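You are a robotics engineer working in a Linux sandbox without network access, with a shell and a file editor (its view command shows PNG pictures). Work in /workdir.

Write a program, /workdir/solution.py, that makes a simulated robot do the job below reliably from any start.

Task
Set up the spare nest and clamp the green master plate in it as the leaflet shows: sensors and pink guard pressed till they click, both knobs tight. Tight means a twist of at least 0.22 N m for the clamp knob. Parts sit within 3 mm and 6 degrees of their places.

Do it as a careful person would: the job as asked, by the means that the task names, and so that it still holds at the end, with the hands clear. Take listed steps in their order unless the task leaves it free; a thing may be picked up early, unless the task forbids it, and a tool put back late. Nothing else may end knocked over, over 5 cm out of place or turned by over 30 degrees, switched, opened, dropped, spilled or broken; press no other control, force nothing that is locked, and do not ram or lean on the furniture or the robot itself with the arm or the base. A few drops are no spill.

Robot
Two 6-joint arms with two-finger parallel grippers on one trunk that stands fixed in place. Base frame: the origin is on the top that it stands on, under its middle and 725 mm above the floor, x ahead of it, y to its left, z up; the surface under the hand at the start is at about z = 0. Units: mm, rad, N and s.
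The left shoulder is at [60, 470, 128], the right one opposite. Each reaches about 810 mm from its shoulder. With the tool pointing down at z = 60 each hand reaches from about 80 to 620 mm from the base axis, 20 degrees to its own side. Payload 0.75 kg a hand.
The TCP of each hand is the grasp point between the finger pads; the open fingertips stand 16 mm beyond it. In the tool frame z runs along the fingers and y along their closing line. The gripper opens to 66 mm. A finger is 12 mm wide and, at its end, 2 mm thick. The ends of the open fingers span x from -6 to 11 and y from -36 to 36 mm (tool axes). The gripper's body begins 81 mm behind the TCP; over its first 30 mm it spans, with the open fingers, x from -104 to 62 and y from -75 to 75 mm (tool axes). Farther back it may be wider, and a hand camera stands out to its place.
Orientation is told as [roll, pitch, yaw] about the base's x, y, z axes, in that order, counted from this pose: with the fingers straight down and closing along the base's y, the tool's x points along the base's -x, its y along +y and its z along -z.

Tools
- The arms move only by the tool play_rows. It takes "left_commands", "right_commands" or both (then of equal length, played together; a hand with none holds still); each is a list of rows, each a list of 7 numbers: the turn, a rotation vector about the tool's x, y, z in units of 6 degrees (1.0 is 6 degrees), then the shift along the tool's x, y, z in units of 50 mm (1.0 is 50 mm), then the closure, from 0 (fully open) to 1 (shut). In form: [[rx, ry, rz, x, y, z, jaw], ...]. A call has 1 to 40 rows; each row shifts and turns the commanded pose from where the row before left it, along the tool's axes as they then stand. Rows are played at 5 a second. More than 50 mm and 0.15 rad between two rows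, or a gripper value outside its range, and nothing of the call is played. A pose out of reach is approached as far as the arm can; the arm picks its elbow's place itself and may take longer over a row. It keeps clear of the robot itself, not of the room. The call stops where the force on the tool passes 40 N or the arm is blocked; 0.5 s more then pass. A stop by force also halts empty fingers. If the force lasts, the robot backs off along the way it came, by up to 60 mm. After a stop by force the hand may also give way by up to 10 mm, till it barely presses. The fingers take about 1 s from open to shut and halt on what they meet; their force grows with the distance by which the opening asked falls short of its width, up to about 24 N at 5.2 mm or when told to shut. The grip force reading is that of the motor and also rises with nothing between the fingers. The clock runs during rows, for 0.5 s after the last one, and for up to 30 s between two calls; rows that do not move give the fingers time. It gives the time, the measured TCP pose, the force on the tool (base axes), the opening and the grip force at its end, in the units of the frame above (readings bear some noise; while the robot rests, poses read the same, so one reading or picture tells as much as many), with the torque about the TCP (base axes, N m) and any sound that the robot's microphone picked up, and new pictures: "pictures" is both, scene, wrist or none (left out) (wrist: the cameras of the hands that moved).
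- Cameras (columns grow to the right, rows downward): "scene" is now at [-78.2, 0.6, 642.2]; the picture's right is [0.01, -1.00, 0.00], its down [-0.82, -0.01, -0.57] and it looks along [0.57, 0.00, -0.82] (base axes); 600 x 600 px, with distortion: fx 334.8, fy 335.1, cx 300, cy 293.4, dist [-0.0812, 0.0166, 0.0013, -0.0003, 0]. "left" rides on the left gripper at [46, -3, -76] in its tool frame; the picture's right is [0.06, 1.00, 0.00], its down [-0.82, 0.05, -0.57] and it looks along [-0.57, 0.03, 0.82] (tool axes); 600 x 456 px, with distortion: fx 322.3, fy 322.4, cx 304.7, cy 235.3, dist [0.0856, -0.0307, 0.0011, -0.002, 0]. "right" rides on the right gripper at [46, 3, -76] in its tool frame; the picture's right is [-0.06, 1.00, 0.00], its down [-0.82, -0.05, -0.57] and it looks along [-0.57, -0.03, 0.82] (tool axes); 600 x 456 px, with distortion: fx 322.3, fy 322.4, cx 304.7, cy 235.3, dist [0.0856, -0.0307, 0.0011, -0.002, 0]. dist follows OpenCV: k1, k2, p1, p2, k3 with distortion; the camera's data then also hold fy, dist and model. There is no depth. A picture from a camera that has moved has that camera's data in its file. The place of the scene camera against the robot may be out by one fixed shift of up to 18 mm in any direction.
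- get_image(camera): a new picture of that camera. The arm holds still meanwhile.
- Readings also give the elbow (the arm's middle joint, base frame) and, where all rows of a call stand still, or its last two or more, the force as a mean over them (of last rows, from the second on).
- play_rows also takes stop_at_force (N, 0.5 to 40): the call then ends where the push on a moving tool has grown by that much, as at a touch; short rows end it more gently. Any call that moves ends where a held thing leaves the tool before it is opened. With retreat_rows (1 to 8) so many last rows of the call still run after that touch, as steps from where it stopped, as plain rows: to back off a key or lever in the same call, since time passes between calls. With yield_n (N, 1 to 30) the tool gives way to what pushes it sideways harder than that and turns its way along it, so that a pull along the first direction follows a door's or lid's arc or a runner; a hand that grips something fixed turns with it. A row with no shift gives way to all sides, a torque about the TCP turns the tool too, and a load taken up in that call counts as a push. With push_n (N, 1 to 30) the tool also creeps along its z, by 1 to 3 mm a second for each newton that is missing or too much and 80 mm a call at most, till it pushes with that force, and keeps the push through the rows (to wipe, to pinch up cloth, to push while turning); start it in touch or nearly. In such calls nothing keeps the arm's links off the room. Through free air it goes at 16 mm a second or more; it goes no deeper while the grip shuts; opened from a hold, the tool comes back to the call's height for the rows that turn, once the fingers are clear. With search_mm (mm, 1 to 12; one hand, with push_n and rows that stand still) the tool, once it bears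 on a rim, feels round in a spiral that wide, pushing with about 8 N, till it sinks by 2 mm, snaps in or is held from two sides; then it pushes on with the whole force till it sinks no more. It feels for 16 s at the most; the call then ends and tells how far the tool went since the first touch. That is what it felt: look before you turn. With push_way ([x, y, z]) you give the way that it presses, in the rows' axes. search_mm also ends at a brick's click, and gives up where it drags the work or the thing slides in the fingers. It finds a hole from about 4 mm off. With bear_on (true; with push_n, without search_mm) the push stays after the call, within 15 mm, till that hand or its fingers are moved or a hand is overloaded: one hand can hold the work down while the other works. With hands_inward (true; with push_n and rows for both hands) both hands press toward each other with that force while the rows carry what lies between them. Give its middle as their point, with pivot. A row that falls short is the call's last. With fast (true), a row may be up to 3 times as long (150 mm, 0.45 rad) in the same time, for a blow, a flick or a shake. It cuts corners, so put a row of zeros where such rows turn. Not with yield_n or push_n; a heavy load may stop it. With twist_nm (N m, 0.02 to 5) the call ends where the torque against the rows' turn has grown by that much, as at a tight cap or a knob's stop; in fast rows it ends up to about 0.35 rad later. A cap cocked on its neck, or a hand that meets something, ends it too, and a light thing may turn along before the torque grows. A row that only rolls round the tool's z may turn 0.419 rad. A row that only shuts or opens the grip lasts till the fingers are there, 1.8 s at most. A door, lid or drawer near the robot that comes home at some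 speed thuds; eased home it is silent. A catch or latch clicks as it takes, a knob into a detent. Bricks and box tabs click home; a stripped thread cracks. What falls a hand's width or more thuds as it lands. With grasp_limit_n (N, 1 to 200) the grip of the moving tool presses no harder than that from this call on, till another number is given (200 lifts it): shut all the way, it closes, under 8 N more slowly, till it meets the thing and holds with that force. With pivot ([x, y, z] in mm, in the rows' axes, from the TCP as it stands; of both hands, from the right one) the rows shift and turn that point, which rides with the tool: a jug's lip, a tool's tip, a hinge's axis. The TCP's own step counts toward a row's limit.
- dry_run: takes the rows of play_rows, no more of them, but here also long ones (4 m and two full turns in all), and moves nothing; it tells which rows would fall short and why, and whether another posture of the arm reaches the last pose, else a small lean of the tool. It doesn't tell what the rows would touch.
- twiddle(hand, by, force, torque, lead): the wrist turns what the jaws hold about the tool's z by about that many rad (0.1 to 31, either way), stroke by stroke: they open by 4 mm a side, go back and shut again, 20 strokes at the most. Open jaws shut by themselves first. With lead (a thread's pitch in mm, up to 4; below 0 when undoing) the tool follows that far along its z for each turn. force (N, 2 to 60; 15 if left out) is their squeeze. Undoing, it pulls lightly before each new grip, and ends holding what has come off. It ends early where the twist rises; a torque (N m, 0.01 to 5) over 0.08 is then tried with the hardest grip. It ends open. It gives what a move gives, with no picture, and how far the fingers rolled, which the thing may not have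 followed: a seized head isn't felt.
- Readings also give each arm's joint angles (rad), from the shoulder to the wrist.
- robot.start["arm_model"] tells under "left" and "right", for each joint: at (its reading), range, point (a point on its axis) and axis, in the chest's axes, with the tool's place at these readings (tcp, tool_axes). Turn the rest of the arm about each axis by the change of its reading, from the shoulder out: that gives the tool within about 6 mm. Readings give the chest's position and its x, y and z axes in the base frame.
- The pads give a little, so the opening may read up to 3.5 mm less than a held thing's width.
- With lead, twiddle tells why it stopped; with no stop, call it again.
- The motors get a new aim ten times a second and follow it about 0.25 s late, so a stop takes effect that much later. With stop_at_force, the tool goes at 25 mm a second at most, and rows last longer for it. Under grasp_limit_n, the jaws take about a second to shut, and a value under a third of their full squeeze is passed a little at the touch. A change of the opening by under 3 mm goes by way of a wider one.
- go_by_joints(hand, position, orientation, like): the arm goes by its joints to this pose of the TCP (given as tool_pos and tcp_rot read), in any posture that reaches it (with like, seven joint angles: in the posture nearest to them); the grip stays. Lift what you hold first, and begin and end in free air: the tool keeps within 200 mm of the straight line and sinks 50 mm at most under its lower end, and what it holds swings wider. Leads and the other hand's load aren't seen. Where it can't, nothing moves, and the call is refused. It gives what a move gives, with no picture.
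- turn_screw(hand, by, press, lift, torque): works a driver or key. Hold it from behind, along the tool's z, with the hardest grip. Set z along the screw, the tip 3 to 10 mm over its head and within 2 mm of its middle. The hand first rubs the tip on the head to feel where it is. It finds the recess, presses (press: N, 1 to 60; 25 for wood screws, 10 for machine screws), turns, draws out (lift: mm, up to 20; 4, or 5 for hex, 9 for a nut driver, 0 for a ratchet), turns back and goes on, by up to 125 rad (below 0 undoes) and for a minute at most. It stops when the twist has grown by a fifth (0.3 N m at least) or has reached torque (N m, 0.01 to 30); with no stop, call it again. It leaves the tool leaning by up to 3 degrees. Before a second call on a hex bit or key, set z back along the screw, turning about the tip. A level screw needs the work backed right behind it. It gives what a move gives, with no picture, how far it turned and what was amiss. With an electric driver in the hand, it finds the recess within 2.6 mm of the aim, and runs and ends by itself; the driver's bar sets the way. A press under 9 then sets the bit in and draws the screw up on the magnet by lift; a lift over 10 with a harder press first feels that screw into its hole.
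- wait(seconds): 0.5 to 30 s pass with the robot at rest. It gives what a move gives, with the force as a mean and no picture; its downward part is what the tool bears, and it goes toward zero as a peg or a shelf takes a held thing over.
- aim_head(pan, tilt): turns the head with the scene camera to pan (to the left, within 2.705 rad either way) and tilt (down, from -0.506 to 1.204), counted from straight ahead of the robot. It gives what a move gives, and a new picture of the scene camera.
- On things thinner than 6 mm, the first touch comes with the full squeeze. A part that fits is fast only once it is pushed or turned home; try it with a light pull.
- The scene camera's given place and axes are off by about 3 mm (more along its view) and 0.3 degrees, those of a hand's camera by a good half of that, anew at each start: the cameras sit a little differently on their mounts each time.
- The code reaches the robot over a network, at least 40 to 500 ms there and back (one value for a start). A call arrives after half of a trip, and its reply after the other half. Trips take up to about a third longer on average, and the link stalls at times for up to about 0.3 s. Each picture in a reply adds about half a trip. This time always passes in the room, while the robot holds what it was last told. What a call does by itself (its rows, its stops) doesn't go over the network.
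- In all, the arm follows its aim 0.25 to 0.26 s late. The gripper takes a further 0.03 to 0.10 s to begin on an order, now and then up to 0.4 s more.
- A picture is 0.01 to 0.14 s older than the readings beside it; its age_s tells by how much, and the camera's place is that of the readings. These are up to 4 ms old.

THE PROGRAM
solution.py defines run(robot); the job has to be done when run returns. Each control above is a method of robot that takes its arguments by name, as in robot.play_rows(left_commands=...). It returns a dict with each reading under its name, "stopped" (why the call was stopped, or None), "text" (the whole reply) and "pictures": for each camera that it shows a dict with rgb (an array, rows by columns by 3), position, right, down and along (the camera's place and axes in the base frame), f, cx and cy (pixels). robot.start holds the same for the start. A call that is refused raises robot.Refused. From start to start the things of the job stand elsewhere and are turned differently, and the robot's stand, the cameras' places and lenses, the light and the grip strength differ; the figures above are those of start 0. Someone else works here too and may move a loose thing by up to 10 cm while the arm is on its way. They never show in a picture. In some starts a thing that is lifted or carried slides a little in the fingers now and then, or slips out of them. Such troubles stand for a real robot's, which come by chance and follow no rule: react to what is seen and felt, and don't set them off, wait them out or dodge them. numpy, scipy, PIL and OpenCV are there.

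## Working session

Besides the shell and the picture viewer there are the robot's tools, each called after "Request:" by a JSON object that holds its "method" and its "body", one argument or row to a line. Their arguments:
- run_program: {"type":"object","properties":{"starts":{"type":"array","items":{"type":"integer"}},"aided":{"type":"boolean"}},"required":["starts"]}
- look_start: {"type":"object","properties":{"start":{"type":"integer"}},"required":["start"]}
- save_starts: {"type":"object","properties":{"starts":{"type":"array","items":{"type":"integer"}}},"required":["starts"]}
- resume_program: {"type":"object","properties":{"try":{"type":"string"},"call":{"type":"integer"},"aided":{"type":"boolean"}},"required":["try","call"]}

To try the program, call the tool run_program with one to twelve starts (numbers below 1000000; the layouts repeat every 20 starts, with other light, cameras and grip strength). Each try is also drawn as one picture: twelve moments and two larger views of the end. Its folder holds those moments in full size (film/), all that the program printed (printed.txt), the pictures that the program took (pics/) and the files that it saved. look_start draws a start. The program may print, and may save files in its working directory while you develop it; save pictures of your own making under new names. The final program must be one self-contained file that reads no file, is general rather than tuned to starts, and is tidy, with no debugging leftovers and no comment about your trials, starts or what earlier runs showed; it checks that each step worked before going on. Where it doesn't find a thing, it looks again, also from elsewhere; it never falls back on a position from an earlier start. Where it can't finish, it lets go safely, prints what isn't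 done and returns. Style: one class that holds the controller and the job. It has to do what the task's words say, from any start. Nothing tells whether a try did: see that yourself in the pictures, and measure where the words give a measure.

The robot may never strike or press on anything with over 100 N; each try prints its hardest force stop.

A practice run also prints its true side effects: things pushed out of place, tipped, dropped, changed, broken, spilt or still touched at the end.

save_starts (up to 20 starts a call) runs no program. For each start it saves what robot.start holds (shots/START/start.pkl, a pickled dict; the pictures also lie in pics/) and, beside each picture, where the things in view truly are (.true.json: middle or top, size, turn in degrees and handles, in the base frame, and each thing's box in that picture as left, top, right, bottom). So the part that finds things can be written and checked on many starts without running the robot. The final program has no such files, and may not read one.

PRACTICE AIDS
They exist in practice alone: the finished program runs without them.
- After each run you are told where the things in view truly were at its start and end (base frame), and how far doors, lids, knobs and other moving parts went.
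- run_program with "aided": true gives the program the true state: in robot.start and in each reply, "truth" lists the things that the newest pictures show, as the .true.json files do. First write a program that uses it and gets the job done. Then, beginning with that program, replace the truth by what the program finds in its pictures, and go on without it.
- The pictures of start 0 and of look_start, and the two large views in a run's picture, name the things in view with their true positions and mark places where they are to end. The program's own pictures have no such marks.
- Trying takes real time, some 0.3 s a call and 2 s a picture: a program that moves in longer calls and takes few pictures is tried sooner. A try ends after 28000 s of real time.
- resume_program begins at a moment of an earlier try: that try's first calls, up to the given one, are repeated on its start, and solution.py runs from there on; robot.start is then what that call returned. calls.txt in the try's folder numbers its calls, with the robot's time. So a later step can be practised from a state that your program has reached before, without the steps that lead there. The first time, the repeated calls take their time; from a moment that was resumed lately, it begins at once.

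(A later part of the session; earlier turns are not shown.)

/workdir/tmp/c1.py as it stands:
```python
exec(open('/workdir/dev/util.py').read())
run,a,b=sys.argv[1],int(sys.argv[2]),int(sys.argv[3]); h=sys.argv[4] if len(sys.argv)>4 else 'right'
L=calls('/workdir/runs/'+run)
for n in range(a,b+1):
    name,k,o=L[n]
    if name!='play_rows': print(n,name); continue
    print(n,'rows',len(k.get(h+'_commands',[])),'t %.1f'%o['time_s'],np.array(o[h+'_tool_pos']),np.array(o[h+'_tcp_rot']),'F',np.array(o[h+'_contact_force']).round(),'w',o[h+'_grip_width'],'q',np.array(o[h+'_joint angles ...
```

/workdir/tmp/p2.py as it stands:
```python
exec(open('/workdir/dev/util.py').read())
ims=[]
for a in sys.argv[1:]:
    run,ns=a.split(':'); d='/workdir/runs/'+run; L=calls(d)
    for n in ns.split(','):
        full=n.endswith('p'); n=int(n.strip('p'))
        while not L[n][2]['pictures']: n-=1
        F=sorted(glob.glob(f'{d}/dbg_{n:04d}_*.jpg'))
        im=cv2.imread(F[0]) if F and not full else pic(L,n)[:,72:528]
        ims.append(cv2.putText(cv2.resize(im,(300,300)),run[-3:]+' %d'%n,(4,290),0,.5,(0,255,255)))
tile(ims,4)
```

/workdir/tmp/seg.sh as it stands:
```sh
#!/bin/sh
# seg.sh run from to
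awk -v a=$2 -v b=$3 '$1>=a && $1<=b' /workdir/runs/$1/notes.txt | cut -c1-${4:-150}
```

Request:
{"method": "run_program", "body": {
  "starts": [160,161,162,163,164,165,166,167,168,169,170,179]
}}

```text
start 160: the program ran to its end; ended at 1374 s after 661 calls; force stops 1, the hardest at 40 N; side effects: none; picture: runs/023_start160/film.png
truly, at the start (base frame, mm): nest pin middle [277.0, -388.0, 29.0], turned 64.0 degrees; nest pin middle [235.0, -103.0, 29.0], turned 138.0 degrees; nest pin middle [329.0, -303.0, 29.0], turned 164.0 degrees; guide post middle [533.0, -311.0, 41.0], turned -90.0 degrees; guide post middle [533.0, -369.0, 41.0], turned -90.0 degrees; long rest block middle [322.0, -222.0, 25.0], turned 94.0 degrees; medium rest block middle [286.0, -472.0, 25.0], turned 49.0 degrees; short rest block middle [619.0, -430.0, 25.0], turned -171.0 degrees; clamp pillar middle [183.0, -129.0, 22.0], turned 99.0 degrees; clamp finger middle [92.0, -129.0, 5.0], turned -132.0 degrees; brass collar middle [505.0, -499.0, 5.0], turned -103.0 degrees; clamp pillar middle [191.0, 154.0, 22.0], turned 174.0 degrees; clamp finger middle [119.0, -275.0, 5.0], turned 72.0 degrees; brass collar middle [667.0, -221.0, 5.0], turned 161.0 degrees; green master plate middle [366.0, 380.0, 48.0], turned -90.0 degrees; orange sensor middle [327.0, -403.0, 23.0], turned -132.0 degrees
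truly, at the end (base frame, mm): nest pin middle [284.0, -46.0, 34.0], turned 107.0 degrees; nest pin middle [495.0, -46.0, 34.0], turned 137.0 degrees; nest pin middle [284.0, 71.0, 34.0], turned -168.0 degrees; guide post middle [528.0, 10.0, 41.0], turned -62.0 degrees; guide post middle [527.0, 100.0, 41.0], turned -49.0 degrees; clamp pillar middle [409.0, 194.0, 38.0], turned 89.0 degrees; clamp finger middle [410.0, 183.0, 64.0], turned 89.0 degrees; brass collar middle [411.0, 182.0, 74.0], turned -49.0 degrees; clamp pillar middle [410.0, -94.0, 38.0], turned 90.0 degrees; clamp finger middle [411.0, -83.0, 64.0], turned -90.0 degrees; brass collar middle [410.0, -82.0, 74.0], turned 72.0 degrees; green master plate middle [357.0, 49.0, 62.0], turned -90.0 degrees; orange sensor middle [350.0, 15.0, 28.0], turned -88.0 degrees; orange sensor middle [435.0, 5.0, 28.0], turned 132.0 degrees; clamp knob middle [410.0, 182.0, 92.0], turned 107.0 degrees; clamp knob middle [410.0, -82.0, 92.0], turned 76.0 degrees
Setback: the left arm was stopped: stopped in row 9 (left hand): the held thing left the tool; the commanded pose is now the measured one
Setback: the right arm was stopped: stopped in row 4 (right hand): the force on the tool passed its limit at 40 N (the readings are from after the stop); the commanded pose is now the measured one
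The nest is set up and the plate is clamped.

start 161: the program ran to its end; ended at 1454 s after 661 calls; force stops 2, the hardest at 40 N; side effects: none; picture: runs/023_start161/film.png
truly, at the start (base frame, mm): nest pin middle [313.0, -371.0, 29.0], turned -57.0 degrees; nest pin middle [195.0, -16.0, 29.0], turned 170.0 degrees; nest pin middle [534.0, -414.0, 29.0], turned 61.0 degrees; guide post middle [533.0, -311.0, 41.0], turned -90.0 degrees; guide post middle [533.0, -369.0, 41.0], turned -90.0 degrees; long rest block middle [651.0, -225.0, 25.0], turned -179.0 degrees; medium rest block middle [353.0, -244.0, 25.0], turned -101.0 degrees; short rest block middle [70.0, -243.0, 25.0], turned -64.0 degrees; clamp pillar middle [100.0, -314.0, 22.0], turned -25.0 degrees; clamp finger middle [338.0, -488.0, 5.0], turned 149.0 degrees; brass collar middle [405.0, -196.0, 5.0], turned -94.0 degrees; clamp pillar middle [632.0, -283.0, 22.0], turned -52.0 degrees; clamp finger middle [158.0, -219.0, 5.0], turned 76.0 degrees; brass collar middle [218.0, -336.0, 5.0], turned -39.0 degrees; green master plate middle [366.0, 380.0, 48.0], turned -90.0 degrees; orange sensor middle [451.0, -143.0, 16.0], turned 177.0 degrees
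truly, at the end (base frame, mm): nest pin middle [284.0, -46.0, 34.0], turned 158.0 degrees; nest pin middle [284.0, 71.0, 34.0], turned 43.0 degrees; guide post middle [528.0, 10.0, 41.0], turned -58.0 degrees; guide post middle [528.0, 100.0, 41.0], turned -27.0 degrees; clamp pillar middle [410.0, 194.0, 38.0], turned -90.0 degrees; clamp finger middle [410.0, -83.0, 64.0], turned -90.0 degrees; brass collar middle [410.0, -82.0, 74.0], turned -79.0 degrees; clamp pillar middle [410.0, -94.0, 38.0], turned 91.0 degrees; clamp finger middle [411.0, 184.0, 64.0], turned 90.0 degrees; brass collar middle [410.0, 183.0, 74.0], turned 4.0 degrees; green master plate middle [355.0, 49.0, 62.0], turned -90.0 degrees; clamp knob middle [410.0, 182.0, 92.0], turned 156.0 degrees; clamp knob middle [410.0, -82.0, 92.0], turned 93.0 degrees; pink boss guard middle [403.0, 49.0, 69.0], turned -72.0 degrees
Setback: the pillar no longer lies as it did
The nest is set up and the plate is clamped.

start 162: the program ran to its end; ended at 1338 s after 624 calls; force stops 0; side effects: none; picture: runs/023_start162/film.png
truly, at the start (base frame, mm): nest pin middle [171.0, -102.0, 29.0], turned -37.0 degrees; nest pin middle [414.0, -491.0, 29.0], turned 135.0 degrees; nest pin middle [415.0, -433.0, 29.0], turned 119.0 degrees; guide post middle [533.0, -311.0, 41.0], turned -90.0 degrees; guide post middle [533.0, -369.0, 41.0], turned -90.0 degrees; long rest block middle [320.0, -233.0, 25.0], turned 134.0 degrees; medium rest block middle [371.0, -338.0, 25.0], turned -21.0 degrees; short rest block middle [213.0, -182.0, 25.0], turned -165.0 degrees; clamp pillar middle [165.0, -12.0, 22.0], turned -147.0 degrees; clamp finger middle [244.0, -269.0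, 5.0], turned -93.0 degrees; brass collar middle [323.0, -396.0, 5.0], turned 119.0 degrees; clamp pillar middle [263.0, -364.0, 22.0], turned 120.0 degrees; clamp finger middle [79.0, -204.0, 5.0], turned -9.0 degrees; brass collar middle [602.0, -422.0, 5.0], turned 21.0 degrees; green master plate middle [366.0, 380.0, 48.0], turned -90.0 degrees; orange sensor middle [362.0, -157.0, 23.0], turned 54.0 degrees
truly, at the end (base frame, mm): nest pin middle [284.0, -46.0, 34.0], turned -168.0 degrees; nest pin middle [284.0, 71.0, 34.0], turned -141.0 degrees; guide post middle [527.0, 10.0, 41.0], turned -58.0 degrees; guide post middle [528.0, 100.0, 41.0], turned -28.0 degrees; clamp pillar middle [410.0, 194.0, 38.0], turned -90.0 degrees; clamp finger middle [409.0, -84.0, 64.0], turned -89.0 degrees; clamp pillar middle [409.0, -94.0, 38.0], turned -91.0 degrees; clamp finger middle [409.0, 183.0, 64.0], turned 90.0 degrees; brass collar middle [410.0, -83.0, 74.0], turned 36.0 degrees; green master plate middle [357.0, 49.0, 62.0], turned -90.0 degrees; clamp knob middle [410.0, -82.0, 92.0], turned 58.0 degrees; clamp knob middle [410.0, 182.0, 92.0], turned -153.0 degrees; pink boss guard middle [405.0, 49.0, 69.0], turned 92.0 degrees
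Setback: the knob no longer lies as it did
The nest is set up and the plate is clamped.

start 163: the program ran to its end; ended at 1351 s after 605 calls; force stops 0; side effects: none; picture: runs/023_start163/film.png
truly, at the start (base frame, mm): nest pin middle [355.0, -260.0, 29.0], turned -97.0 degrees; nest pin middle [158.0, -124.0, 29.0], turned -54.0 degrees; nest pin middle [380.0, -407.0, 29.0], turned -102.0 degrees; guide post middle [533.0, -311.0, 41.0], turned -90.0 degrees; guide post middle [533.0, -369.0, 41.0], turned -90.0 degrees; long rest block middle [337.0, -182.0, 25.0], turned 95.0 degrees; medium rest block middle [556.0, -434.0, 25.0], turned -155.0 degrees; short rest block middle [190.0, -411.0, 25.0], turned 132.0 degrees; clamp pillar middle [358.0, -336.0, 22.0], turned -151.0 degrees; clamp finger middle [188.0, -185.0, 5.0], turned -26.0 degrees; brass collar middle [159.0, -291.0, 5.0], turned 15.0 degrees; clamp pillar middle [110.0, -40.0, 22.0], turned 173.0 degrees; clamp finger middle [201.0, 40.0, 5.0], turned 55.0 degrees; brass collar middle [384.0, -476.0, 5.0], turned 52.0 degrees; green master plate middle [366.0, 380.0, 48.0], turned -90.0 degrees; orange sensor middle [386.0, -178.0, 23.0], turned -77.0 degrees
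truly, at the end (base frame, mm): nest pin middle [284.0, -45.0, 34.0], turned -53.0 degrees; nest pin middle [284.0, 72.0, 34.0], turned -43.0 degrees; guide post middle [527.0, 10.0, 41.0], turned -59.0 degrees; guide post middle [528.0, 100.0, 41.0], turned -27.0 degrees; clamp pillar middle [410.0, -94.0, 38.0], turned -91.0 degrees; clamp finger middle [410.0, -83.0, 64.0], turned -91.0 degrees; brass collar middle [410.0, -82.0, 74.0], turned -15.0 degrees; clamp pillar middle [410.0, 195.0, 38.0], turned 90.0 degrees; clamp finger middle [410.0, 183.0, 64.0], turned 89.0 degrees; brass collar middle [410.0, 183.0, 74.0], turned 139.0 degrees; green master plate middle [357.0, 49.0, 62.0], turned -90.0 degrees; clamp knob middle [410.0, 182.0, 92.0], turned -37.0 degrees; clamp knob middle [410.0, -82.0, 92.0], turned -171.0 degrees; pink boss guard middle [405.0, 49.0, 69.0], turned -109.0 degrees
Setback: the short block no longer lies as it did
The nest is set up and the plate is clamped.

start 164: the program ran to its end; ended at 1155 s after 548 calls; force stops 0; side effects: none; picture: runs/023_start164/film.png
truly, at the start (base frame, mm): nest pin middle [335.0, -355.0, 29.0], turned -105.0 degrees; nest pin middle [532.0, -246.0, 34.0], turned 106.0 degrees; nest pin middle [267.0, -237.0, 29.0], turned 75.0 degrees; guide post middle [533.0, -361.0, 41.0], turned -90.0 degrees; guide post middle [533.0, -419.0, 41.0], turned -90.0 degrees; long rest block middle [332.0, -272.0, 25.0], turned 96.0 degrees; medium rest block middle [442.0, -503.0, 25.0], turned -17.0 degrees; short rest block middle [655.0, -340.0, 25.0], turned 78.0 degrees; clamp pillar middle [406.0, -407.0, 22.0], turned 176.0 degrees; clamp finger middle [619.0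, -530.0, 5.0], turned -178.0 degrees; brass collar middle [291.0, -437.0, 5.0], turned 46.0 degrees; clamp pillar middle [251.0, -514.0, 22.0], turned 147.0 degrees; clamp finger middle [127.0, -127.0, 5.0], turned 45.0 degrees; brass collar middle [267.0, -346.0, 5.0], turned -46.0 degrees; green master plate middle [366.0, 330.0, 48.0], turned -90.0 degrees; orange sensor middle [667.0, -234.0, 23.0], turned -63.0 degrees
truly, at the end (base frame, mm): nest pin middle [284.0, 22.0, 34.0], turned -72.0 degrees; nest pin middle [284.0, -95.0, 34.0], turned 165.0 degrees; nest pin middle [495.0, -95.0, 34.0], turned 78.0 degrees; guide post middle [528.0, -39.0, 41.0], turned -59.0 degrees; guide post middle [527.0, 50.0, 41.0], turned 165.0 degrees; clamp pillar middle [409.0, 144.0, 38.0], turned 90.0 degrees; clamp finger middle [411.0, -133.0, 64.0], turned -90.0 degrees; brass collar middle [411.0, -132.0, 74.0], turned 92.0 degrees; clamp pillar middle [409.0, -144.0, 38.0], turned -90.0 degrees; clamp finger middle [410.0, 134.0, 64.0], turned 90.0 degrees; brass collar middle [409.0, 132.0, 74.0], turned -2.0 degrees; green master plate middle [358.0, 1.0, 62.0], turned -90.0 degrees; clamp knob middle [410.0, 132.0, 92.0], turned 140.0 degrees; clamp knob middle [410.0, -132.0, 92.0], turned -24.0 degrees; pink boss guard middle [405.0, 1.0, 69.0], turned -90.0 degrees
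Setback: the pillar no longer lies as it did
The nest is set up and the plate is clamped.

start 165: the program ran to its end; ended at 2646 s after 1308 calls; force stops 0; side effects: none; picture: runs/023_start165/film.png
truly, at the start (base frame, mm): nest pin middle [296.0, -204.0, 29.0], turned 116.0 degrees; nest pin middle [639.0, -292.0, 29.0], turned 36.0 degrees; nest pin middle [315.0, -381.0, 29.0], turned -16.0 degrees; guide post middle [533.0, -311.0, 41.0], turned -90.0 degrees; guide post middle [533.0, -369.0, 41.0], turned -90.0 degrees; long rest block middle [356.0, -264.0, 25.0], turned 22.0 degrees; medium rest block middle [636.0, -199.0, 25.0], turned -162.0 degrees; short rest block middle [223.0, -185.0, 25.0], turned -103.0 degrees; clamp pillar middle [195.0, -91.0, 22.0], turned -47.0 degrees; clamp finger middle [408.0, -468.0, 5.0], turned -45.0 degrees; brass collar middle [417.0, -325.0, 5.0], turned 171.0 degrees; clamp pillar middle [192.0, 113.0, 22.0], turned -84.0 degrees; clamp finger middle [175.0, 13.0, 5.0], turned 69.0 degrees; brass collar middle [246.0, -280.0, 5.0], turned -60.0 degrees; green master plate middle [366.0, 380.0, 48.0], turned -90.0 degrees; orange sensor middle [693.0, -316.0, 23.0], turned -24.0 degrees
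truly, at the end (base frame, mm): nest pin middle [284.0, -46.0, 34.0], turned -109.0 degrees; nest pin middle [284.0, 71.0, 34.0], turned 42.0 degrees; guide post middle [530.0, 100.0, 41.0], turned -28.0 degrees; clamp pillar middle [410.0, -94.0, 38.0], turned -89.0 degrees; clamp finger middle [412.0, -81.0, 64.0], turned 8.0 degrees; brass collar middle [547.0, -147.0, 11.0], turned 127.0 degrees; clamp pillar middle [409.0, 195.0, 38.0], turned -85.0 degrees; clamp finger middle [410.0, 184.0, 64.0], turned 90.0 degrees; brass collar middle [409.0, 182.0, 74.0], turned 49.0 degrees; green master plate middle [360.0, 47.0, 72.0], turned -89.0 degrees; clamp knob middle [410.0, 182.0, 92.0], turned 4.0 degrees; clamp knob middle [410.0, -82.0, 92.0], turned -97.0 degrees; pink boss guard middle [143.0, -66.0, 11.0], turned 50.0 degrees
Setback: the plate does not sit in its seat
Setback: the plate does not sit in its seat
Setback: the plate does not sit in its seat
Setback: the finger does not sit in its seat
Setback: the finger does not sit in its seat
Setback: the finger no longer lies as it did
Setback: the finger does not sit in its seat
Setback: the collar does not sit in its seat
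Setback: the collar no longer lies as it did
Setback: the collar does not sit in its seat
Setback: the fingers closed to 29 mm on the collar
Setback: the collar does not sit in its seat
Setback: the fingers closed to 28 mm on the collar
Setback: the collar did not go into its seat
Setback: the knob did not get tight
Setback: the knob no longer lies as it did
Setback: the knob no longer lies as it did
Setback: the guard did not go into its seat
Setback: the guard did not go into its seat
Setback: the guard did not go into its seat
Not done: guard

start 166: the program ran to its end; ended at 1375 s after 660 calls; force stops 1, the hardest at 49 N; side effects: none; picture: runs/023_start166/film.png
truly, at the start (base frame, mm): nest pin middle [580.0, -191.0, 29.0], turned 156.0 degrees; nest pin middle [219.0, -165.0, 29.0], turned -109.0 degrees; nest pin middle [342.0, -180.0, 29.0], turned -110.0 degrees; guide post middle [533.0, -311.0, 41.0], turned -90.0 degrees; guide post middle [533.0, -369.0, 41.0], turned -90.0 degrees; long rest block middle [375.0, -396.0, 25.0], turned -16.0 degrees; medium rest block middle [213.0, -450.0, 25.0], turned -67.0 degrees; short rest block middle [478.0, -517.0, 25.0], turned -177.0 degrees; clamp pillar middle [133.0, -354.0, 22.0], turned -172.0 degrees; clamp finger middle [170.0, 49.0, 5.0], turned 53.0 degrees; brass collar middle [303.0, -354.0, 5.0], turned -118.0 degrees; clamp pillar middle [48.0, -178.0, 22.0], turned 27.0 degrees; clamp finger middle [266.0, -223.0, 5.0], turned 17.0 degrees; brass collar middle [276.0, -308.0, 5.0], turned -99.0 degrees; green master plate middle [366.0, 380.0, 48.0], turned -90.0 degrees; orange sensor middle [446.0, -144.0, 23.0], turned 90.0 degrees
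truly, at the end (base frame, mm): nest pin middle [284.0, -46.0, 34.0], turned -56.0 degrees; nest pin middle [284.0, 71.0, 34.0], turned -101.0 degrees; guide post middle [528.0, 10.0, 41.0], turned -59.0 degrees; guide post middle [528.0, 100.0, 41.0], turned -28.0 degrees; clamp pillar middle [409.0, 194.0, 38.0], turned 90.0 degrees; clamp finger middle [411.0, 183.0, 64.0], turned 90.0 degrees; brass collar middle [410.0, 181.0, 74.0], turned -29.0 degrees; clamp pillar middle [410.0, -94.0, 38.0], turned -90.0 degrees; clamp finger middle [411.0, -83.0, 64.0], turned -90.0 degrees; brass collar middle [410.0, -81.0, 74.0], turned -85.0 degrees; green master plate middle [356.0, 49.0, 62.0], turned -90.0 degrees; orange sensor middle [435.0, 5.0, 28.0], turned 144.0 degrees; clamp knob middle [410.0, -82.0, 92.0], turned 70.0 degrees; clamp knob middle [410.0, 182.0, 92.0], turned -161.0 degrees; pink boss guard middle [404.0, 49.0, 69.0], turned -168.0 degrees
Setback: the pillar no longer lies as it did
Setback: the guard did not go into its seat
The nest is set up and the plate is clamped.

start 167: the program ran to its end; ended at 1178 s after 598 calls; force stops 0; side effects: none; picture: runs/023_start167/film.png
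truly, at the start (base frame, mm): nest pin middle [220.0, -175.0, 29.0], turned 68.0 degrees; nest pin middle [394.0, -355.0, 10.0], turned 97.0 degrees; nest pin middle [411.0, -162.0, 29.0], turned -23.0 degrees; guide post middle [533.0, -311.0, 41.0], turned -90.0 degrees; guide post middle [533.0, -369.0, 41.0], turned -90.0 degrees; long rest block middle [181.0, -65.0, 25.0], turned -52.0 degrees; medium rest block middle [678.0, -338.0, 25.0], turned -2.0 degrees; short rest block middle [304.0, -501.0, 25.0], turned 61.0 degrees; clamp pillar middle [268.0, -417.0, 22.0], turned -90.0 degrees; clamp finger middle [548.0, -445.0, 5.0], turned -40.0 degrees; brass collar middle [230.0, -338.0, 5.0], turned -112.0 degrees; clamp pillar middle [181.0, 149.0, 22.0], turned -46.0 degrees; clamp finger middle [291.0, -217.0, 5.0], turned 29.0 degrees; brass collar middle [150.0, -248.0, 5.0], turned 60.0 degrees; green master plate middle [366.0, 380.0, 48.0], turned -90.0 degrees; orange sensor middle [512.0, -138.0, 23.0], turned 54.0 degrees
truly, at the end (base frame, mm): nest pin middle [284.0, 72.0, 34.0], turned 81.0 degrees; nest pin middle [284.0, -45.0, 34.0], turned -163.0 degrees; guide post middle [528.0, 11.0, 41.0], turned -59.0 degrees; guide post middle [528.0, 101.0, 41.0], turned -17.0 degrees; clamp pillar middle [410.0, -94.0, 38.0], turned -90.0 degrees; clamp finger middle [410.0, -83.0, 64.0], turned -88.0 degrees; brass collar middle [409.0, 182.0, 74.0], turned -113.0 degrees; clamp pillar middle [409.0, 194.0, 38.0], turned -89.0 degrees; clamp finger middle [410.0, 183.0, 64.0], turned 91.0 degrees; green master plate middle [356.0, 50.0, 62.0], turned -90.0 degrees; clamp knob middle [410.0, 182.0, 92.0], turned 56.0 degrees; clamp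 knob middle [410.0, -82.0, 92.0], turned 74.0 degrees; pink boss guard middle [404.0, 50.0, 69.0], turned -120.0 degrees
Setback: the left arm was stopped: stopped in row 6 (left hand): the held thing left the tool; the commanded pose is now the measured one
The nest is set up and the plate is clamped.

start 168: the program ran to its end; ended at 1416 s after 697 calls; force stops 1, the hardest at 40 N; side effects: none; picture: runs/023_start168/film.png
truly, at the start (base frame, mm): nest pin middle [213.0, -297.0, 29.0], turned -105.0 degrees; nest pin middle [638.0, -379.0, 29.0], turned -115.0 degrees; nest pin middle [619.0, -241.0, 29.0], turned -97.0 degrees; guide post middle [533.0, -311.0, 41.0], turned -90.0 degrees; guide post middle [533.0, -369.0, 41.0], turned -90.0 degrees; long rest block middle [411.0, -153.0, 25.0], turned 30.0 degrees; medium rest block middle [210.0, -126.0, 25.0], turned -68.0 degrees; short rest block middle [405.0, -474.0, 25.0], turned 6.0 degrees; clamp pillar middle [309.0, -301.0, 22.0], turned 94.0 degrees; clamp finger middle [219.0, -439.0, 5.0], turned -167.0 degrees; brass collar middle [304.0, -214.0, 5.0], turned 142.0 degrees; clamp pillar middle [376.0, -299.0, 22.0], turned -42.0 degrees; clamp finger middle [74.0, -133.0, 5.0], turned -15.0 degrees; brass collar middle [135.0, -229.0, 5.0], turned -73.0 degrees; green master plate middle [366.0, 380.0, 48.0], turned -90.0 degrees; orange sensor middle [619.0, -198.0, 23.0], turned -77.0 degrees
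truly, at the end (base frame, mm): nest pin middle [284.0, 71.0, 34.0], turned -57.0 degrees; nest pin middle [284.0, -46.0, 34.0], turned 95.0 degrees; guide post middle [528.0, 10.0, 41.0], turned -60.0 degrees; guide post middle [528.0, 100.0, 41.0], turned -31.0 degrees; clamp pillar middle [410.0, -94.0, 38.0], turned 90.0 degrees; clamp finger middle [410.0, -84.0, 64.0], turned -90.0 degrees; clamp pillar middle [409.0, 195.0, 38.0], turned 90.0 degrees; clamp finger middle [411.0, 184.0, 64.0], turned 90.0 degrees; brass collar middle [410.0, -83.0, 74.0], turned -89.0 degrees; green master plate middle [356.0, 49.0, 62.0], turned -90.0 degrees; clamp knob middle [410.0, 182.0, 92.0], turned -85.0 degrees; clamp knob middle [410.0, -82.0, 92.0], turned -101.0 degrees; pink boss guard middle [404.0, 49.0, 69.0], turned 105.0 degrees
Setback: the left arm was stopped: stopped in row 6 (left hand): the arm was blocked (forearm on the robot's body); the commanded pose is now the measured one
Setback: the fingers closed to 0 mm on the knob
Setback: the knob no longer lies as it did
Setback: the guard did not go into its seat
The nest is set up and the plate is clamped.

start 169: the program ran to its end; ended at 708 s after 341 calls; force stops 6, the hardest at 40 N; side effects: none; picture: runs/023_start169/film.png
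truly, at the start (base frame, mm): nest pin middle [660.0, -170.0, 29.0], turned -157.0 degrees; nest pin middle [348.0, -271.0, 29.0], turned 170.0 degrees; nest pin middle [659.0, -328.0, 29.0], turned 47.0 degrees; guide post middle [533.0, -311.0, 41.0], turned -90.0 degrees; guide post middle [533.0, -369.0, 41.0], turned -90.0 degrees; long rest block middle [110.0, 66.0, 25.0], turned 85.0 degrees; medium rest block middle [154.0, -116.0, 25.0], turned 153.0 degrees; short rest block middle [393.0, -446.0, 25.0], turned -91.0 degrees; clamp pillar middle [55.0, -177.0, 22.0], turned 76.0 degrees; clamp finger middle [216.0, -469.0, 5.0], turned 176.0 degrees; brass collar middle [266.0, -194.0, 5.0], turned -155.0 degrees; clamp pillar middle [271.0, -412.0, 22.0], turned -173.0 degrees; clamp finger middle [342.0, -183.0, 5.0], turned -142.0 degrees; brass collar middle [513.0, -435.0, 5.0], turned 9.0 degrees; green master plate middle [366.0, 380.0, 48.0], turned -90.0 degrees; orange sensor middle [332.0, -393.0, 23.0], turned 149.0 degrees
truly, at the end (base frame, mm): nest pin middle [695.0, -131.0, 11.0], turned 178.0 degrees; nest pin middle [495.0, -45.0, 34.0], turned -157.0 degrees; nest pin middle [284.0, 72.0, 34.0], turned 78.0 degrees; guide post middle [533.0, -311.0, 41.0], turned -90.0 degrees; guide post middle [533.0, -369.0, 41.0], turned -90.0 degrees; long rest block middle [490.0, 105.0, 29.0], turned 90.0 degrees; medium rest block middle [407.0, 118.0, 29.0], turned -90.0 degrees; short rest block middle [323.0, 128.0, 29.0], turned 90.0 degrees; clamp pillar middle [55.0, -177.0, 22.0], turned 76.0 degrees; clamp finger middle [216.0, -469.0, 5.0], turned 176.0 degrees; brass collar middle [266.0, -194.0, 5.0], turned -155.0 degrees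; clamp pillar middle [271.0, -412.0, 22.0], turned -173.0 degrees; clamp finger middle [342.0, -183.0, 5.0], turned -142.0 degrees; brass collar middle [513.0, -435.0, 5.0], turned 9.0 degrees; green master plate middle [366.0, 380.0, 48.0], turned -90.0 degrees; orange sensor middle [435.0, 5.0, 28.0], turned 171.0 degrees
mit at 40 N (the readings are from after the stop); the commanded pose is now the measured one
Setback: the right arm was stopped: stopped in row 6 (right hand): the force on the tool passed its limit at 40 N (the readings are from after the stop); the commanded pose is now the measured one
Setback: the right arm was stopped: stopped in row 5 (right hand): the force on the tool passed its limit at 40 N (the readings are from after the stop); the commanded pose is now the measured one
Setback: the right arm was stopped: stopped in row 5 (right hand): the force on the tool passed its limit at 40 N (the readings are from after the stop); the commanded pose is now the measured one
Setback: the right arm was stopped: stopped in row 5 (right hand): the force on the tool passed its limit at 40 N (the readings are from after the stop); the commanded pose is now the measured one
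Setback: there is no way to move the pin
Setback: there is no way to move the pin
Setback: there is no way to move the pin
Setback: there is no way to move the pin
Setback: there is no way to move the pin
Setback: there is no way to move the pin
Setback: there is no way to move the pin
Setback: there is no way to move the pin
Setback: there is no way to move the pin
Setback: there is no way to move the pin
Setback: there is no way to move the pin
Setback: there is no way to move the pin
Setback: there is no way to move the pin
Setback: there is no way to move the pin
Setback: there is no way to move the pin
Setback: there is no way to move the pin
Setback: there is no way to move the pin
Setback: there is no way to move the pin
Setback: there is no way to move the pin
Setback: there is no way to move the pin
Setback: there is no way to move the pin
Setback: there is no way to move the pin
Setback: there is no way to move the pin
Setback: there is no way to move the pin
Setback: there is no way to move the pin
Setback: there is no way to move the pin
Setback: there is no way to move the pin
Setback: there is no way to move the pin
Setback: there is no way to move the pin
Setback: there is no way to move the pin
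Setback: there is no way to move the pin
Setback: there is no way to move the pin
Setback: there is no way to move the pin
Setback: there is no way to move the pin
Setback: there is no way to move the pin
Setback: there is no way to move the pin
Setback: there is no way to move the pin
Not done: pin, post, post, pillar, pillar, plate, finger, finger, collar, collar, knob, knob, guard

start 170: the program ran to its end; ended at 1446 s after 726 calls; force stops 0; side effects: none; picture: runs/023_start170/film.png
truly, at the start (base frame, mm): nest pin middle [580.0, -246.0, 29.0], turned -30.0 degrees; nest pin middle [429.0, -214.0, 29.0], turned 30.0 degrees; nest pin middle [315.0, -218.0, 29.0], turned -28.0 degrees; guide post middle [533.0, -311.0, 41.0], turned -90.0 degrees; guide post middle [533.0, -369.0, 41.0], turned -90.0 degrees; long rest block middle [667.0, -354.0, 25.0], turned -93.0 degrees; medium rest block middle [253.0, -404.0, 25.0], turned -58.0 degrees; short rest block middle [189.0, -227.0, 25.0], turned 59.0 degrees; clamp pillar middle [341.0, -329.0, 22.0], turned -105.0 degrees; clamp finger middle [218.0, -58.0, 5.0], turned -83.0 degrees; brass collar middle [614.0, -444.0, 5.0], turned -87.0 degrees; clamp pillar middle [388.0, -445.0, 22.0], turned 146.0 degrees; clamp finger middle [192.0, -310.0, 5.0], turned -113.0 degrees; brass collar middle [249.0, -325.0, 5.0], turned 92.0 degrees; green master plate middle [366.0, 380.0, 48.0], turned -90.0 degrees; orange sensor middle [660.0, -179.0, 23.0], turned -12.0 degrees
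truly, at the end (base frame, mm): nest pin middle [284.0, -45.0, 34.0], turned 55.0 degrees; nest pin middle [284.0, 72.0, 34.0], turned -17.0 degrees; guide post middle [528.0, 10.0, 41.0], turned -60.0 degrees; guide post middle [528.0, 100.0, 41.0], turned -31.0 degrees; clamp pillar middle [409.0, -94.0, 38.0], turned -90.0 degrees; clamp finger middle [409.0, -83.0, 64.0], turned -90.0 degrees; brass collar middle [410.0, -81.0, 74.0], turned 58.0 degrees; clamp pillar middle [410.0, 194.0, 38.0], turned -90.0 degrees; clamp finger middle [410.0, 184.0, 64.0], turned 90.0 degrees; brass collar middle [409.0, 182.0, 74.0], turned 161.0 degrees; green master plate middle [358.0, 51.0, 62.0], turned -90.0 degrees; clamp knob middle [410.0, -82.0, 92.0], turned -75.0 degrees; clamp knob middle [410.0, 182.0, 92.0], turned -145.0 degrees; pink boss guard middle [406.0, 51.0, 69.0], turned -172.0 degrees
Setback: the knob did not get tight
The nest is set up and the plate is clamped.

start 179: the program ran to its end; ended at 1473 s after 657 calls; force stops 1, the hardest at 43 N; side effects: none; picture: runs/023_start179/film.png
truly, at the start (base frame, mm): nest pin middle [245.0, -276.0, 29.0], turned 62.0 degrees; nest pin middle [475.0, -253.0, 34.0], turned -90.0 degrees; nest pin middle [368.0, -486.0, 29.0], turned -47.0 degrees; guide post middle [533.0, -311.0, 41.0], turned -90.0 degrees; guide post middle [533.0, -369.0, 41.0], turned -90.0 degrees; long rest block middle [391.0, -253.0, 25.0], turned 5.0 degrees; medium rest block middle [633.0, -239.0, 25.0], turned 153.0 degrees; short rest block middle [414.0, -183.0, 25.0], turned -35.0 degrees; clamp pillar middle [165.0, -76.0, 22.0], turned 80.0 degrees; clamp finger middle [358.0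, -388.0, 5.0], turned 124.0 degrees; brass collar middle [508.0, -143.0, 5.0], turned -144.0 degrees; clamp pillar middle [221.0, -140.0, 22.0], turned -91.0 degrees; clamp finger middle [306.0, -191.0, 5.0], turned -104.0 degrees; brass collar middle [355.0, -154.0, 5.0], turned -8.0 degrees; green master plate middle [366.0, 380.0, 48.0], turned -90.0 degrees; orange sensor middle [470.0, -467.0, 23.0], turned -173.0 degrees
truly, at the end (base frame, mm): nest pin middle [284.0, 71.0, 34.0], turned 75.0 degrees; nest pin middle [284.0, -46.0, 34.0], turned -17.0 degrees; nest pin middle [495.0, -46.0, 34.0], turned 6.0 degrees; guide post middle [528.0, 10.0, 41.0], turned -60.0 degrees; guide post middle [528.0, 100.0, 41.0], turned -27.0 degrees; medium rest block middle [407.0, 118.0, 29.0], turned -90.0 degrees; clamp pillar middle [410.0, 194.0, 38.0], turned 90.0 degrees; clamp finger middle [411.0, 183.0, 64.0], turned 90.0 degrees; brass collar middle [411.0, -82.0, 74.0], turned -163.0 degrees; clamp pillar middle [409.0, -94.0, 38.0], turned -90.0 degrees; clamp finger middle [410.0, -83.0, 64.0], turned -90.0 degrees; green master plate middle [357.0, 49.0, 62.0], turned -90.0 degrees; orange sensor middle [435.0, 5.0, 28.0], turned -128.0 degrees; orange sensor middle [350.0, 15.0, 28.0], turned -157.0 degrees; clamp knob middle [410.0, -82.0, 92.0], turned 160.0 degrees; clamp knob middle [410.0, 182.0, 92.0], turned 135.0 degrees
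Setback: the guard did not go into its seat
The nest is set up and the plate is clamped.
```

```bash
cd /workdir; grep -E "PLAN|SETBACK|sits|HEARD" runs/023_start165/notes.txt | awk '$1>=200 && $1<=640' | cut -c1-135
```

```text
204     sits short block share 0.70 n 31 step [-0.01  0.14  0.25] [-1.23  0.06 -0.31]
204 PLAN long block left cost 0.7 lean 5 5 w 14.0 [110.  70.   0.] [497. 107.   4.] seat True t 427 cpu 37
226     sits long block share 0.76 n 35 step [-0.26  0.94 -2.49] [-1.23 -0.52 -0.31]
226 PLAN pin right cost 0.8 lean 15 15 w 15 [ 301. -201.    0.] [501. -44.   5.] seat True t 471 cpu 40
246     sits pin share 0.78 n 127 step [ 0.24  0.52 -0.13] [-0.24 -0.07  0.  ]
246 PLAN pin right cost 0.5 lean 10 10 w 15 [ 318. -380.    0.] [290.  74.   5.] seat True t 512 cpu 42
267     sits pin share 0.68 n 111 step [ 0.57  0.7  -0.64] [ 0.03 -0.24  0.  ]
267 PLAN pin right cost 0.8 lean 10 10 w 15 [ 643. -293.   -0.] [290. -43.   5.] seat True t 552 cpu 43
290     sits pin share 0.64 n 95 step [ 0.51  0.33 -0.62] [ 0.05 -0.04  0.  ]
290 PLAN post right cost 8.4 lean 30 30 w 16 [ 536. -370.    5.] [534.  12.   5.] seat False t 602 cpu 45
309     sits post share 0.67 n 41 step [-0.36 -0.01 -0.15] [-0.1 -0.4 -0. ]
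309 PLAN post left cost 2.6 lean 25 25 w 16 [534.  12.   5.] [534. 102.   5.] seat True t 639 cpu 47
330     sits post share 0.83 n 64 step [ 0.18 -0.25  0.52] [ 0.13 -0.04  0.  ]
330 PLAN post right cost 3.3 lean 30 30 w 16 [ 537. -311.    5.] [534.  12.   5.] seat True t 681 cpu 48
351     sits post share 0.71 n 46 step [0.07 0.46 0.31] [-0.33 -0.05 -0.  ]
351 PLAN pillar right cost 1.3 lean 5 5 w 24.0 [201. -88.  -0.] [416. -92.  16.] seat True t 722 cpu 50
376     sits pillar share 0.87 n 69 step [-0.13  1.34 -0.56] [ 0.81 -0.15 -0.55]
376 PLAN pillar left cost 1.3 lean 5 5 w 24.0 [200. 115.   0.] [417. 197.  16.] seat True t 776 cpu 51
400     sits pillar share 0.86 n 64 step [-0.79 -1.29 -0.51] [-0.08 -0.09  0.39]
400 PLAN plate left cost 0.3 lean 0 0 w 8 [420. 380.  42.] [411.  52.  54.] seat True t 831 cpu 53
421     sits plate share 0.56 n 112 step [ 1.46 -2.97  4.94] [ 0.02 -0.02 -0.52]
423     sits plate share 0.50 n 183 step [ 1.97 -2.58  5.69] [ 0.44  0.04 -0.13]
425     sits plate share 0.55 n 214 step [ 1.99 -2.25  6.07] [ 0.6   0.21 -0.07]
425 SETBACK the plate does not sit in its seat [435.52  58.09 137.26] 
426 PLAN plate left cost 0.2 lean 5 5 w 8 [411.  52.  54.] [411.  52.  54.] seat True t 882 cpu 55
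445     sits plate share 0.47 n 94 step [-1.95 -1.62  3.25] [-0.01 -0.06  0.3 ]
447     sits plate share 0.45 n 153 step [-2.45 -0.92  6.23] [0.2  0.05 0.59]
449     sits plate share 0.49 n 164 step [-2.42 -0.86  6.48] [ 0.1  -0.04  0.61]
449 SETBACK the plate does not sit in its seat [406.88  76.65 137.15] 
450 PLAN plate left cost 0.7 lean 0 0 w 8 [411.  52.  54.] [411.  52.  54.] seat True t 927 cpu 58
470     sits plate share 0.62 n 142 step [-1.94  0.17  5.1 ] [0.11 0.23 0.23]
472     sits plate share 0.51 n 159 step [-1.63 -0.73  5.06] [0.17 0.14 0.21]
474     sits plate share 0.52 n 154 step [-1.92  0.05  4.99] [ 0.16  0.03 -0.01]
474 SETBACK the plate does not sit in its seat [390.24  37.24 135.13] 
475 PLAN plate left cost 0.7 lean 0 0 w 8 [411.  52.  54.] [411.  52.  54.] seat True t 979 cpu 61
492     sits plate share 0.57 n 135 step [-2.02 -0.43  2.18] [ 0.05 -0.08  0.22]
492 PLAN finger left cost 0.8 lean 0 0 w 22 [180.  12.   0.] [417. 184.  59.] seat True t 1009 cpu 64
518     sits finger share 0.57 n 45 step [1.08 1.4  2.77] [0.25 0.35 0.81]
520     sits finger share 0.62 n 49 step [0.54 0.67 3.28] [ 1.07  0.05 -0.05]
522     sits finger share 0.73 n 72 step [1.8  1.05 5.45] [-2.81  1.01  2.92]
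522 SETBACK the finger does not sit in its seat [391.56 184.49 141.78] 
525 PLAN finger right cost 0.5 lean 0 0 w 22 [ 409. -467.   10.] [416. -80.  69.] seat True t 1078 cpu 69
546     sits finger share 0.76 n 58 step [ 0.41 -0.76  0.54] [-0.78  0.   -0.53]
551 PLAN finger left cost 0.8 lean 0 0 w 22 [419. 188.  59.] [417. 184.  59.] seat True t 1140 cpu 73
571     sits finger share 0.71 n 51 step [1.1  1.39 4.15] [1.19 0.3  0.8 ]
573     sits finger share 0.70 n 71 step [1.87 1.13 4.9 ] [-0.38  0.86  2.26]
575     sits finger share 0.70 n 55 step [0.69 1.69 4.12] [0.09 0.02 0.3 ]
575 SETBACK the finger does not sit in its seat [413.02 158.19 139.25] 
580 PLAN finger left cost 1.1 lean 0 0 w 22 [419. 189.  69.] [417. 184.  69.] seat True t 1193 cpu 77
582 SETBACK the finger no longer lies as it did [420.07 185.3  125.48] 
585     sits finger share 0.80 n 90 step [ 0.29  1.44 11.2 ] [-1.92  0.21  1.64]
588 PLAN finger left cost 2.1 lean 7 5 w 22 [417. 187.  80.] [417. 184.  69.] seat True t 1214 cpu 79
610     sits finger share 0.63 n 46 step [0.83 0.14 3.95] [1.64 0.27 0.48]
612     sits finger share 0.66 n 56 step [0.57 0.12 3.61] [ 1.66  0.35 -0.25]
614     sits finger share 0.63 n 64 step [-0.04  1.03  2.68] [ 0.46 -0.37 -1.09]
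614 SETBACK the finger does not sit in its seat [428.37 160.72 151.55] 
616 PLAN finger left cost 2.5 lean 10 10 w 22 [418. 188.  59.] [417. 184.  59.] seat True t 1269 cpu 83
638     sits finger share 0.69 n 45 step [0.99 2.09 2.32] [0.45 0.29 0.52]
638 PLAN collar right cost 3.5 lean 0 0 w 22 [ 250. -278.    9.] [170.  10.   9.] rest False t 1308 cpu 86
```

```bash
cd /workdir && grep -n -E "pin" runs/023_start169/notes.txt | grep -v "no way" | grep -E "PLAN|SETB|measure|pin\[ ?6" | sed 's/NEW.*\(pin\[ 6[^]]*\] q[0-9.]* t[0-9]*\).*/NEW \1/' | head -22 | cut -c1-150; grep -E "SETBACK|risk" runs/023_start169/notes.txt | head -12 | sed 's/the readings.*one//' | cut -c1-200
```

```text
14:52     obs [ 554. -254.  248.] seeds 1 NEW pin[ 666. -345.   -0.] q0.94 t0
15:54     obs [ 507. -183.  237.] seeds 1 NEW pin[ 669. -186.    0.] q0.94 t0
77:156 PLAN pin right cost 0.9 lean 15 15 w 15 [ 355. -286.   -0.] [503. -61.   5.] seat True t 304 cpu 23
78:159     measure pin share 0.67 n 107 step [ 0.28 -0.32 -0.03] [0.03 0.02 0.72]
89:176 PLAN pin right cost 1.6 lean 10 10 w 15 [ 666. -345.   -0.] [292.  56.   5.] seat True t 342 cpu 25
90:178     measure pin share 0.85 n 135 step [-1.09  0.92  0.02] [-0.04 -0.04 -0.43]
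101:199 PLAN pin right cost 3.3 lean 30 30 w 15 [ 669. -186.    0.] [292. -61.   5.] seat True t 385 cpu 27
102:202     measure pin share 0.81 n 91 step [-1.41  0.59 -0.2 ] [-0.02 -0.02  0.35]
105:210 SETBACK the fingers closed to 0 mm on the pin [ 663.15 -188.64   37.8 ] 
106:212 PLAN pin right cost 3.5 lean 35 35 w 15 [ 667. -185.   -0.] [292. -61.   5.] seat True t 414 cpu 27
108:214     measure pin share 0.24 n 32 step [2.97 6.03 0.04] [ 0.    0.   -0.03]
109:214     obs [ 607. -242.  127.] seeds 1 NEW pin[ 667. -185.   -0.] q0.94 t0
110:214 SETBACK the pin no longer lies as it did [ 667.42 -184.76   92.29] 
210 SETBACK the fingers closed to 0 mm on the pin [ 663.15 -188.64   37.8 ] 
212     risk 117 near 6 exact 6 sill 4 [ 665. -189.   80.] [ 667. -186.   88.]
214 SETBACK the pin no longer lies as it did [ 667.42 -184.76   92.29] 
215     risk 925 near 69 exact 83 sill -12 [ 664. -188.  117.] [ 644. -188.  112.]
216 SETBACK the right arm was stopped: stopped in row 3 (right hand): the force on the tool passed its limit at 40 N ( [ 658.69 -187.66  126.89] 
217 SETBACK the right arm was stopped: stopped in row 5 (right hand): the force on the tool passed its limit at 40 N ( [ 660.24 -188.85  134.7 ] 
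219 SETBACK the right arm was stopped: stopped in row 6 (right hand): the force on the tool passed its limit at 40 N ( [ 656.84 -188.45  133.06] 
221 SETBACK the right arm was stopped: stopped in row 5 (right hand): the force on the tool passed its limit at 40 N ( [ 655.29 -189.23  141.33] 
223 SETBACK the right arm was stopped: stopped in row 5 (right hand): the force on the tool passed its limit at 40 N ( [ 653.5  -189.25  137.71] 
225 SETBACK the right arm was stopped: stopped in row 5 (right hand): the force on the tool passed its limit at 40 N ( [ 650.34 -190.92  149.58] 
227     risk 562 near 69 exact 83 sill -15 [ 640. -195.  187.] [ 644. -188.  112.]
229 SETBACK there is no way to move the pin [ 645.82 -189.04  124.48] 
```

```bash
cd /workdir && sh tmp/seg.sh 023_start165 400 492 125 | grep -v "obs\|nest nest"; python tmp/c1.py 023_start165 412 421 left | cut -c1-110; python tmp/p2.py 023_start165:403p,410p,421p,423p,425p,447p,472p,492p
```

```text
400     sits pillar share 0.86 n 64 step [-0.79 -1.29 -0.51] [-0.08 -0.09  0.39]
400 PLAN plate left cost 0.3 lean 0 0 w 8 [420. 380.  42.] [411.  52.  54.] seat True t 831 cpu 53
402     measure plate share 0.90 n 230 step [ 1.29  3.25 -2.67] [ 0.26 -0.05 -0.23]
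406     pre [0.67 0.94 0.51] [-0.01  0.31  0.12]
409     held plate share 0.83 n 118 step [-0.48  0.42 -0.02] [ 0.14  0.14 -0.03]
411     held plate share 0.81 n 116 step [0.03 0.02 0.08] [0.09 0.1  0.04]
415      above [ 0.53  0.91 13.99] [-0.3 -0.4  0.3]
416      stirred [-0.66 -1.34  5.51] [-0.16  0.2  -0.59]
417      pushed [ 0.25 -1.4   5.18] [ 0.11 -0.14 -0.21]
418      pushed [ 0.7  -2.71  4.8 ] [-0.16 -0.01  0.03]
421     sits plate share 0.56 n 112 step [ 1.46 -2.97  4.94] [ 0.02 -0.02 -0.52]
423     sits plate share 0.50 n 183 step [ 1.97 -2.58  5.69] [ 0.44  0.04 -0.13]
425     sits plate share 0.55 n 214 step [ 1.99 -2.25  6.07] [ 0.6   0.21 -0.07]
425 SETBACK the plate does not sit in its seat [435.52  58.09 137.26] 
426 PLAN plate left cost 0.2 lean 5 5 w 8 [411.  52.  54.] [411.  52.  54.] seat True t 882 cpu 55
428     measure plate share 0.79 n 207 step [ 2.27 -3.64  2.66] [ 3.41 -0.38 -0.55]
432     pre [ 0.02  0.72 -0.3 ] [0.49 0.11 0.12]
435     held plate share 0.83 n 110 step [ 0.03 -0.01 -0.1 ] [-0.06 -0.   -0.02]
437     held plate share 0.88 n 117 step [-0.01  0.02  0.  ] [ 0.   -0.06  0.02]
439      above [-0.59  0.04 12.87] [-0.74 -0.32 -0.07]
440      stirred [ 0.47 -0.29  5.63] [-0.11 -0.24 -0.08]
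441      pushed [ 0.93 -1.68  5.35] [-0.33 -0.06 -0.21]
442      pushed [ 0.43 -1.73  5.26] [-0.2   0.17 -0.01]
445     sits plate share 0.47 n 94 step [-1.95 -1.62  3.25] [-0.01 -0.06  0.3 ]
447     sits plate share 0.45 n 153 step [-2.45 -0.92  6.23] [0.2  0.05 0.59]
449     sits plate share 0.49 n 164 step [-2.42 -0.86  6.48] [ 0.1  -0.04  0.61]
449 SETBACK the plate does not sit in its seat [406.88  76.65 137.15] 
450 PLAN plate left cost 0.7 lean 0 0 w 8 [411.  52.  54.] [411.  52.  54.] seat True t 927 cpu 58
452     measure plate share 0.68 n 215 step [-2.81  0.76  2.15] [ 3.31 -0.12  0.48]
456     pre [-0.25  0.59  0.17] [0.03 0.39 0.48]
459     held plate share 0.79 n 91 step [ 0.51  0.35 -0.76] [-1.66 -0.39 -0.77]
461     held plate share 0.81 n 93 step [ 0.21 -0.05 -0.4 ] [0.24 0.11 0.1 ]
465      above [ 0.27  0.99 10.25] [-0.43 -0.59  0.16]
466      stirred [-0.68 -0.73  4.95] [-0.22  0.01 -0.35]
467      pushed [-0.85  0.25  3.8 ] [ 0.25  0.16 -0.19]
470     sits plate share 0.62 n 142 step [-1.94  0.17  5.1 ] [0.11 0.23 0.23]
472     sits plate share 0.51 n 159 step [-1.63 -0.73  5.06] [0.17 0.14 0.21]
474     sits plate share 0.52 n 154 step [-1.92  0.05  4.99] [ 0.16  0.03 -0.01]
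474 SETBACK the plate does not sit in its seat [390.24  37.24 135.13] 
475 PLAN plate left cost 0.7 lean 0 0 w 8 [411.  52.  54.] [411.  52.  54.] seat True t 979 cpu 61
477     measure plate share 0.67 n 213 step [-2.39  0.93  2.18] [ 3.12 -0.28  0.21]
480     pre [ 0.06  0.95 -0.06] [0.18 0.1  0.19]
483     held plate share 0.75 n 88 step [ 1.23  0.32 -0.48] [-2.01 -0.63 -0.65]
485     held plate share 0.77 n 89 step [ 0.22 -0.04 -0.47] [0.33 0.16 0.12]
487      above [-0.24  1.15 12.76] [-0.12 -0.17 -0.1 ]
488      stirred [-1.09 -0.13  3.66] [ 0.14  0.43 -0.36]
489      pushed [ 0.06 -0.87  3.25] [ 0.01  0.11 -0.13]
492     sits plate share 0.57 n 135 step [-2.02 -0.43  2.18] [ 0.05 -0.08  0.22]
492 PLAN finger left cost 0.8 lean 0 0 w 22 [180.  12.   0.] [417. 184.  59.] seat True t 1009 cpu 64
412 rows 5 t 850.5 [404.   48.9  98.1] [ 0.04  0.02 -1.64] F [ 11. -13.  -4.] w 8.2 q [ 0.9   0.72  0.    0.9 
413 rows 4 t 852.0 [404.3  46.7  90.9] [ 0.03  0.02 -1.64] F [-8. 10. -2.] w 8.2 q [ 0.9   0.74  0.    0.9  -0
414 rows 3 t 853.2 [404.2  48.2  92. ] [ 0.02  0.02 -1.64] F [ 6. -8. -6.] w 8.2 q [ 0.9   0.73  0.    0.9  -0
415 rows 3 t 854.6 [405.5  47.9  92.5] [ 0.03  0.02 -1.63] F [ 5. -5. -7.] w 8.2 q [ 0.9   0.73  0.    0.9  -0
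416 rows 26 t 860.5 [404.5  45.6  84. ] [ 0.02  0.02 -1.65] F [-9. 10.  2.] w 8.2 q [ 0.9   0.75  0.    0.9  -
417 rows 13 t 863.7 [405.3  45.4  83.7] [ 0.03  0.03 -1.64] F [-2.  5.  7.] w 8.2 q [ 0.9   0.76  0.    0.89 -
418 rows 21 t 868.6 [405.8  44.2  83.3] [ 0.02  0.02 -1.64] F [0. 2. 7.] w 8.2 q [ 0.9   0.76  0.    0.89 -0.0
419 rows 5 t 870.3 [404.1  43.   81.7] [ 0.02  0.03 -1.64] F [ 12. -13.   2.] w 20.6 q [ 0.9   0.76  0.    0.8
420 rows 6 t 872.1 [404.5  42.2 134.9] [ 0.03  0.02 -1.63] F [-5.  8. -0.] w 20.6 q [ 0.9   0.76  0.    0.7  -
421 get_image
```

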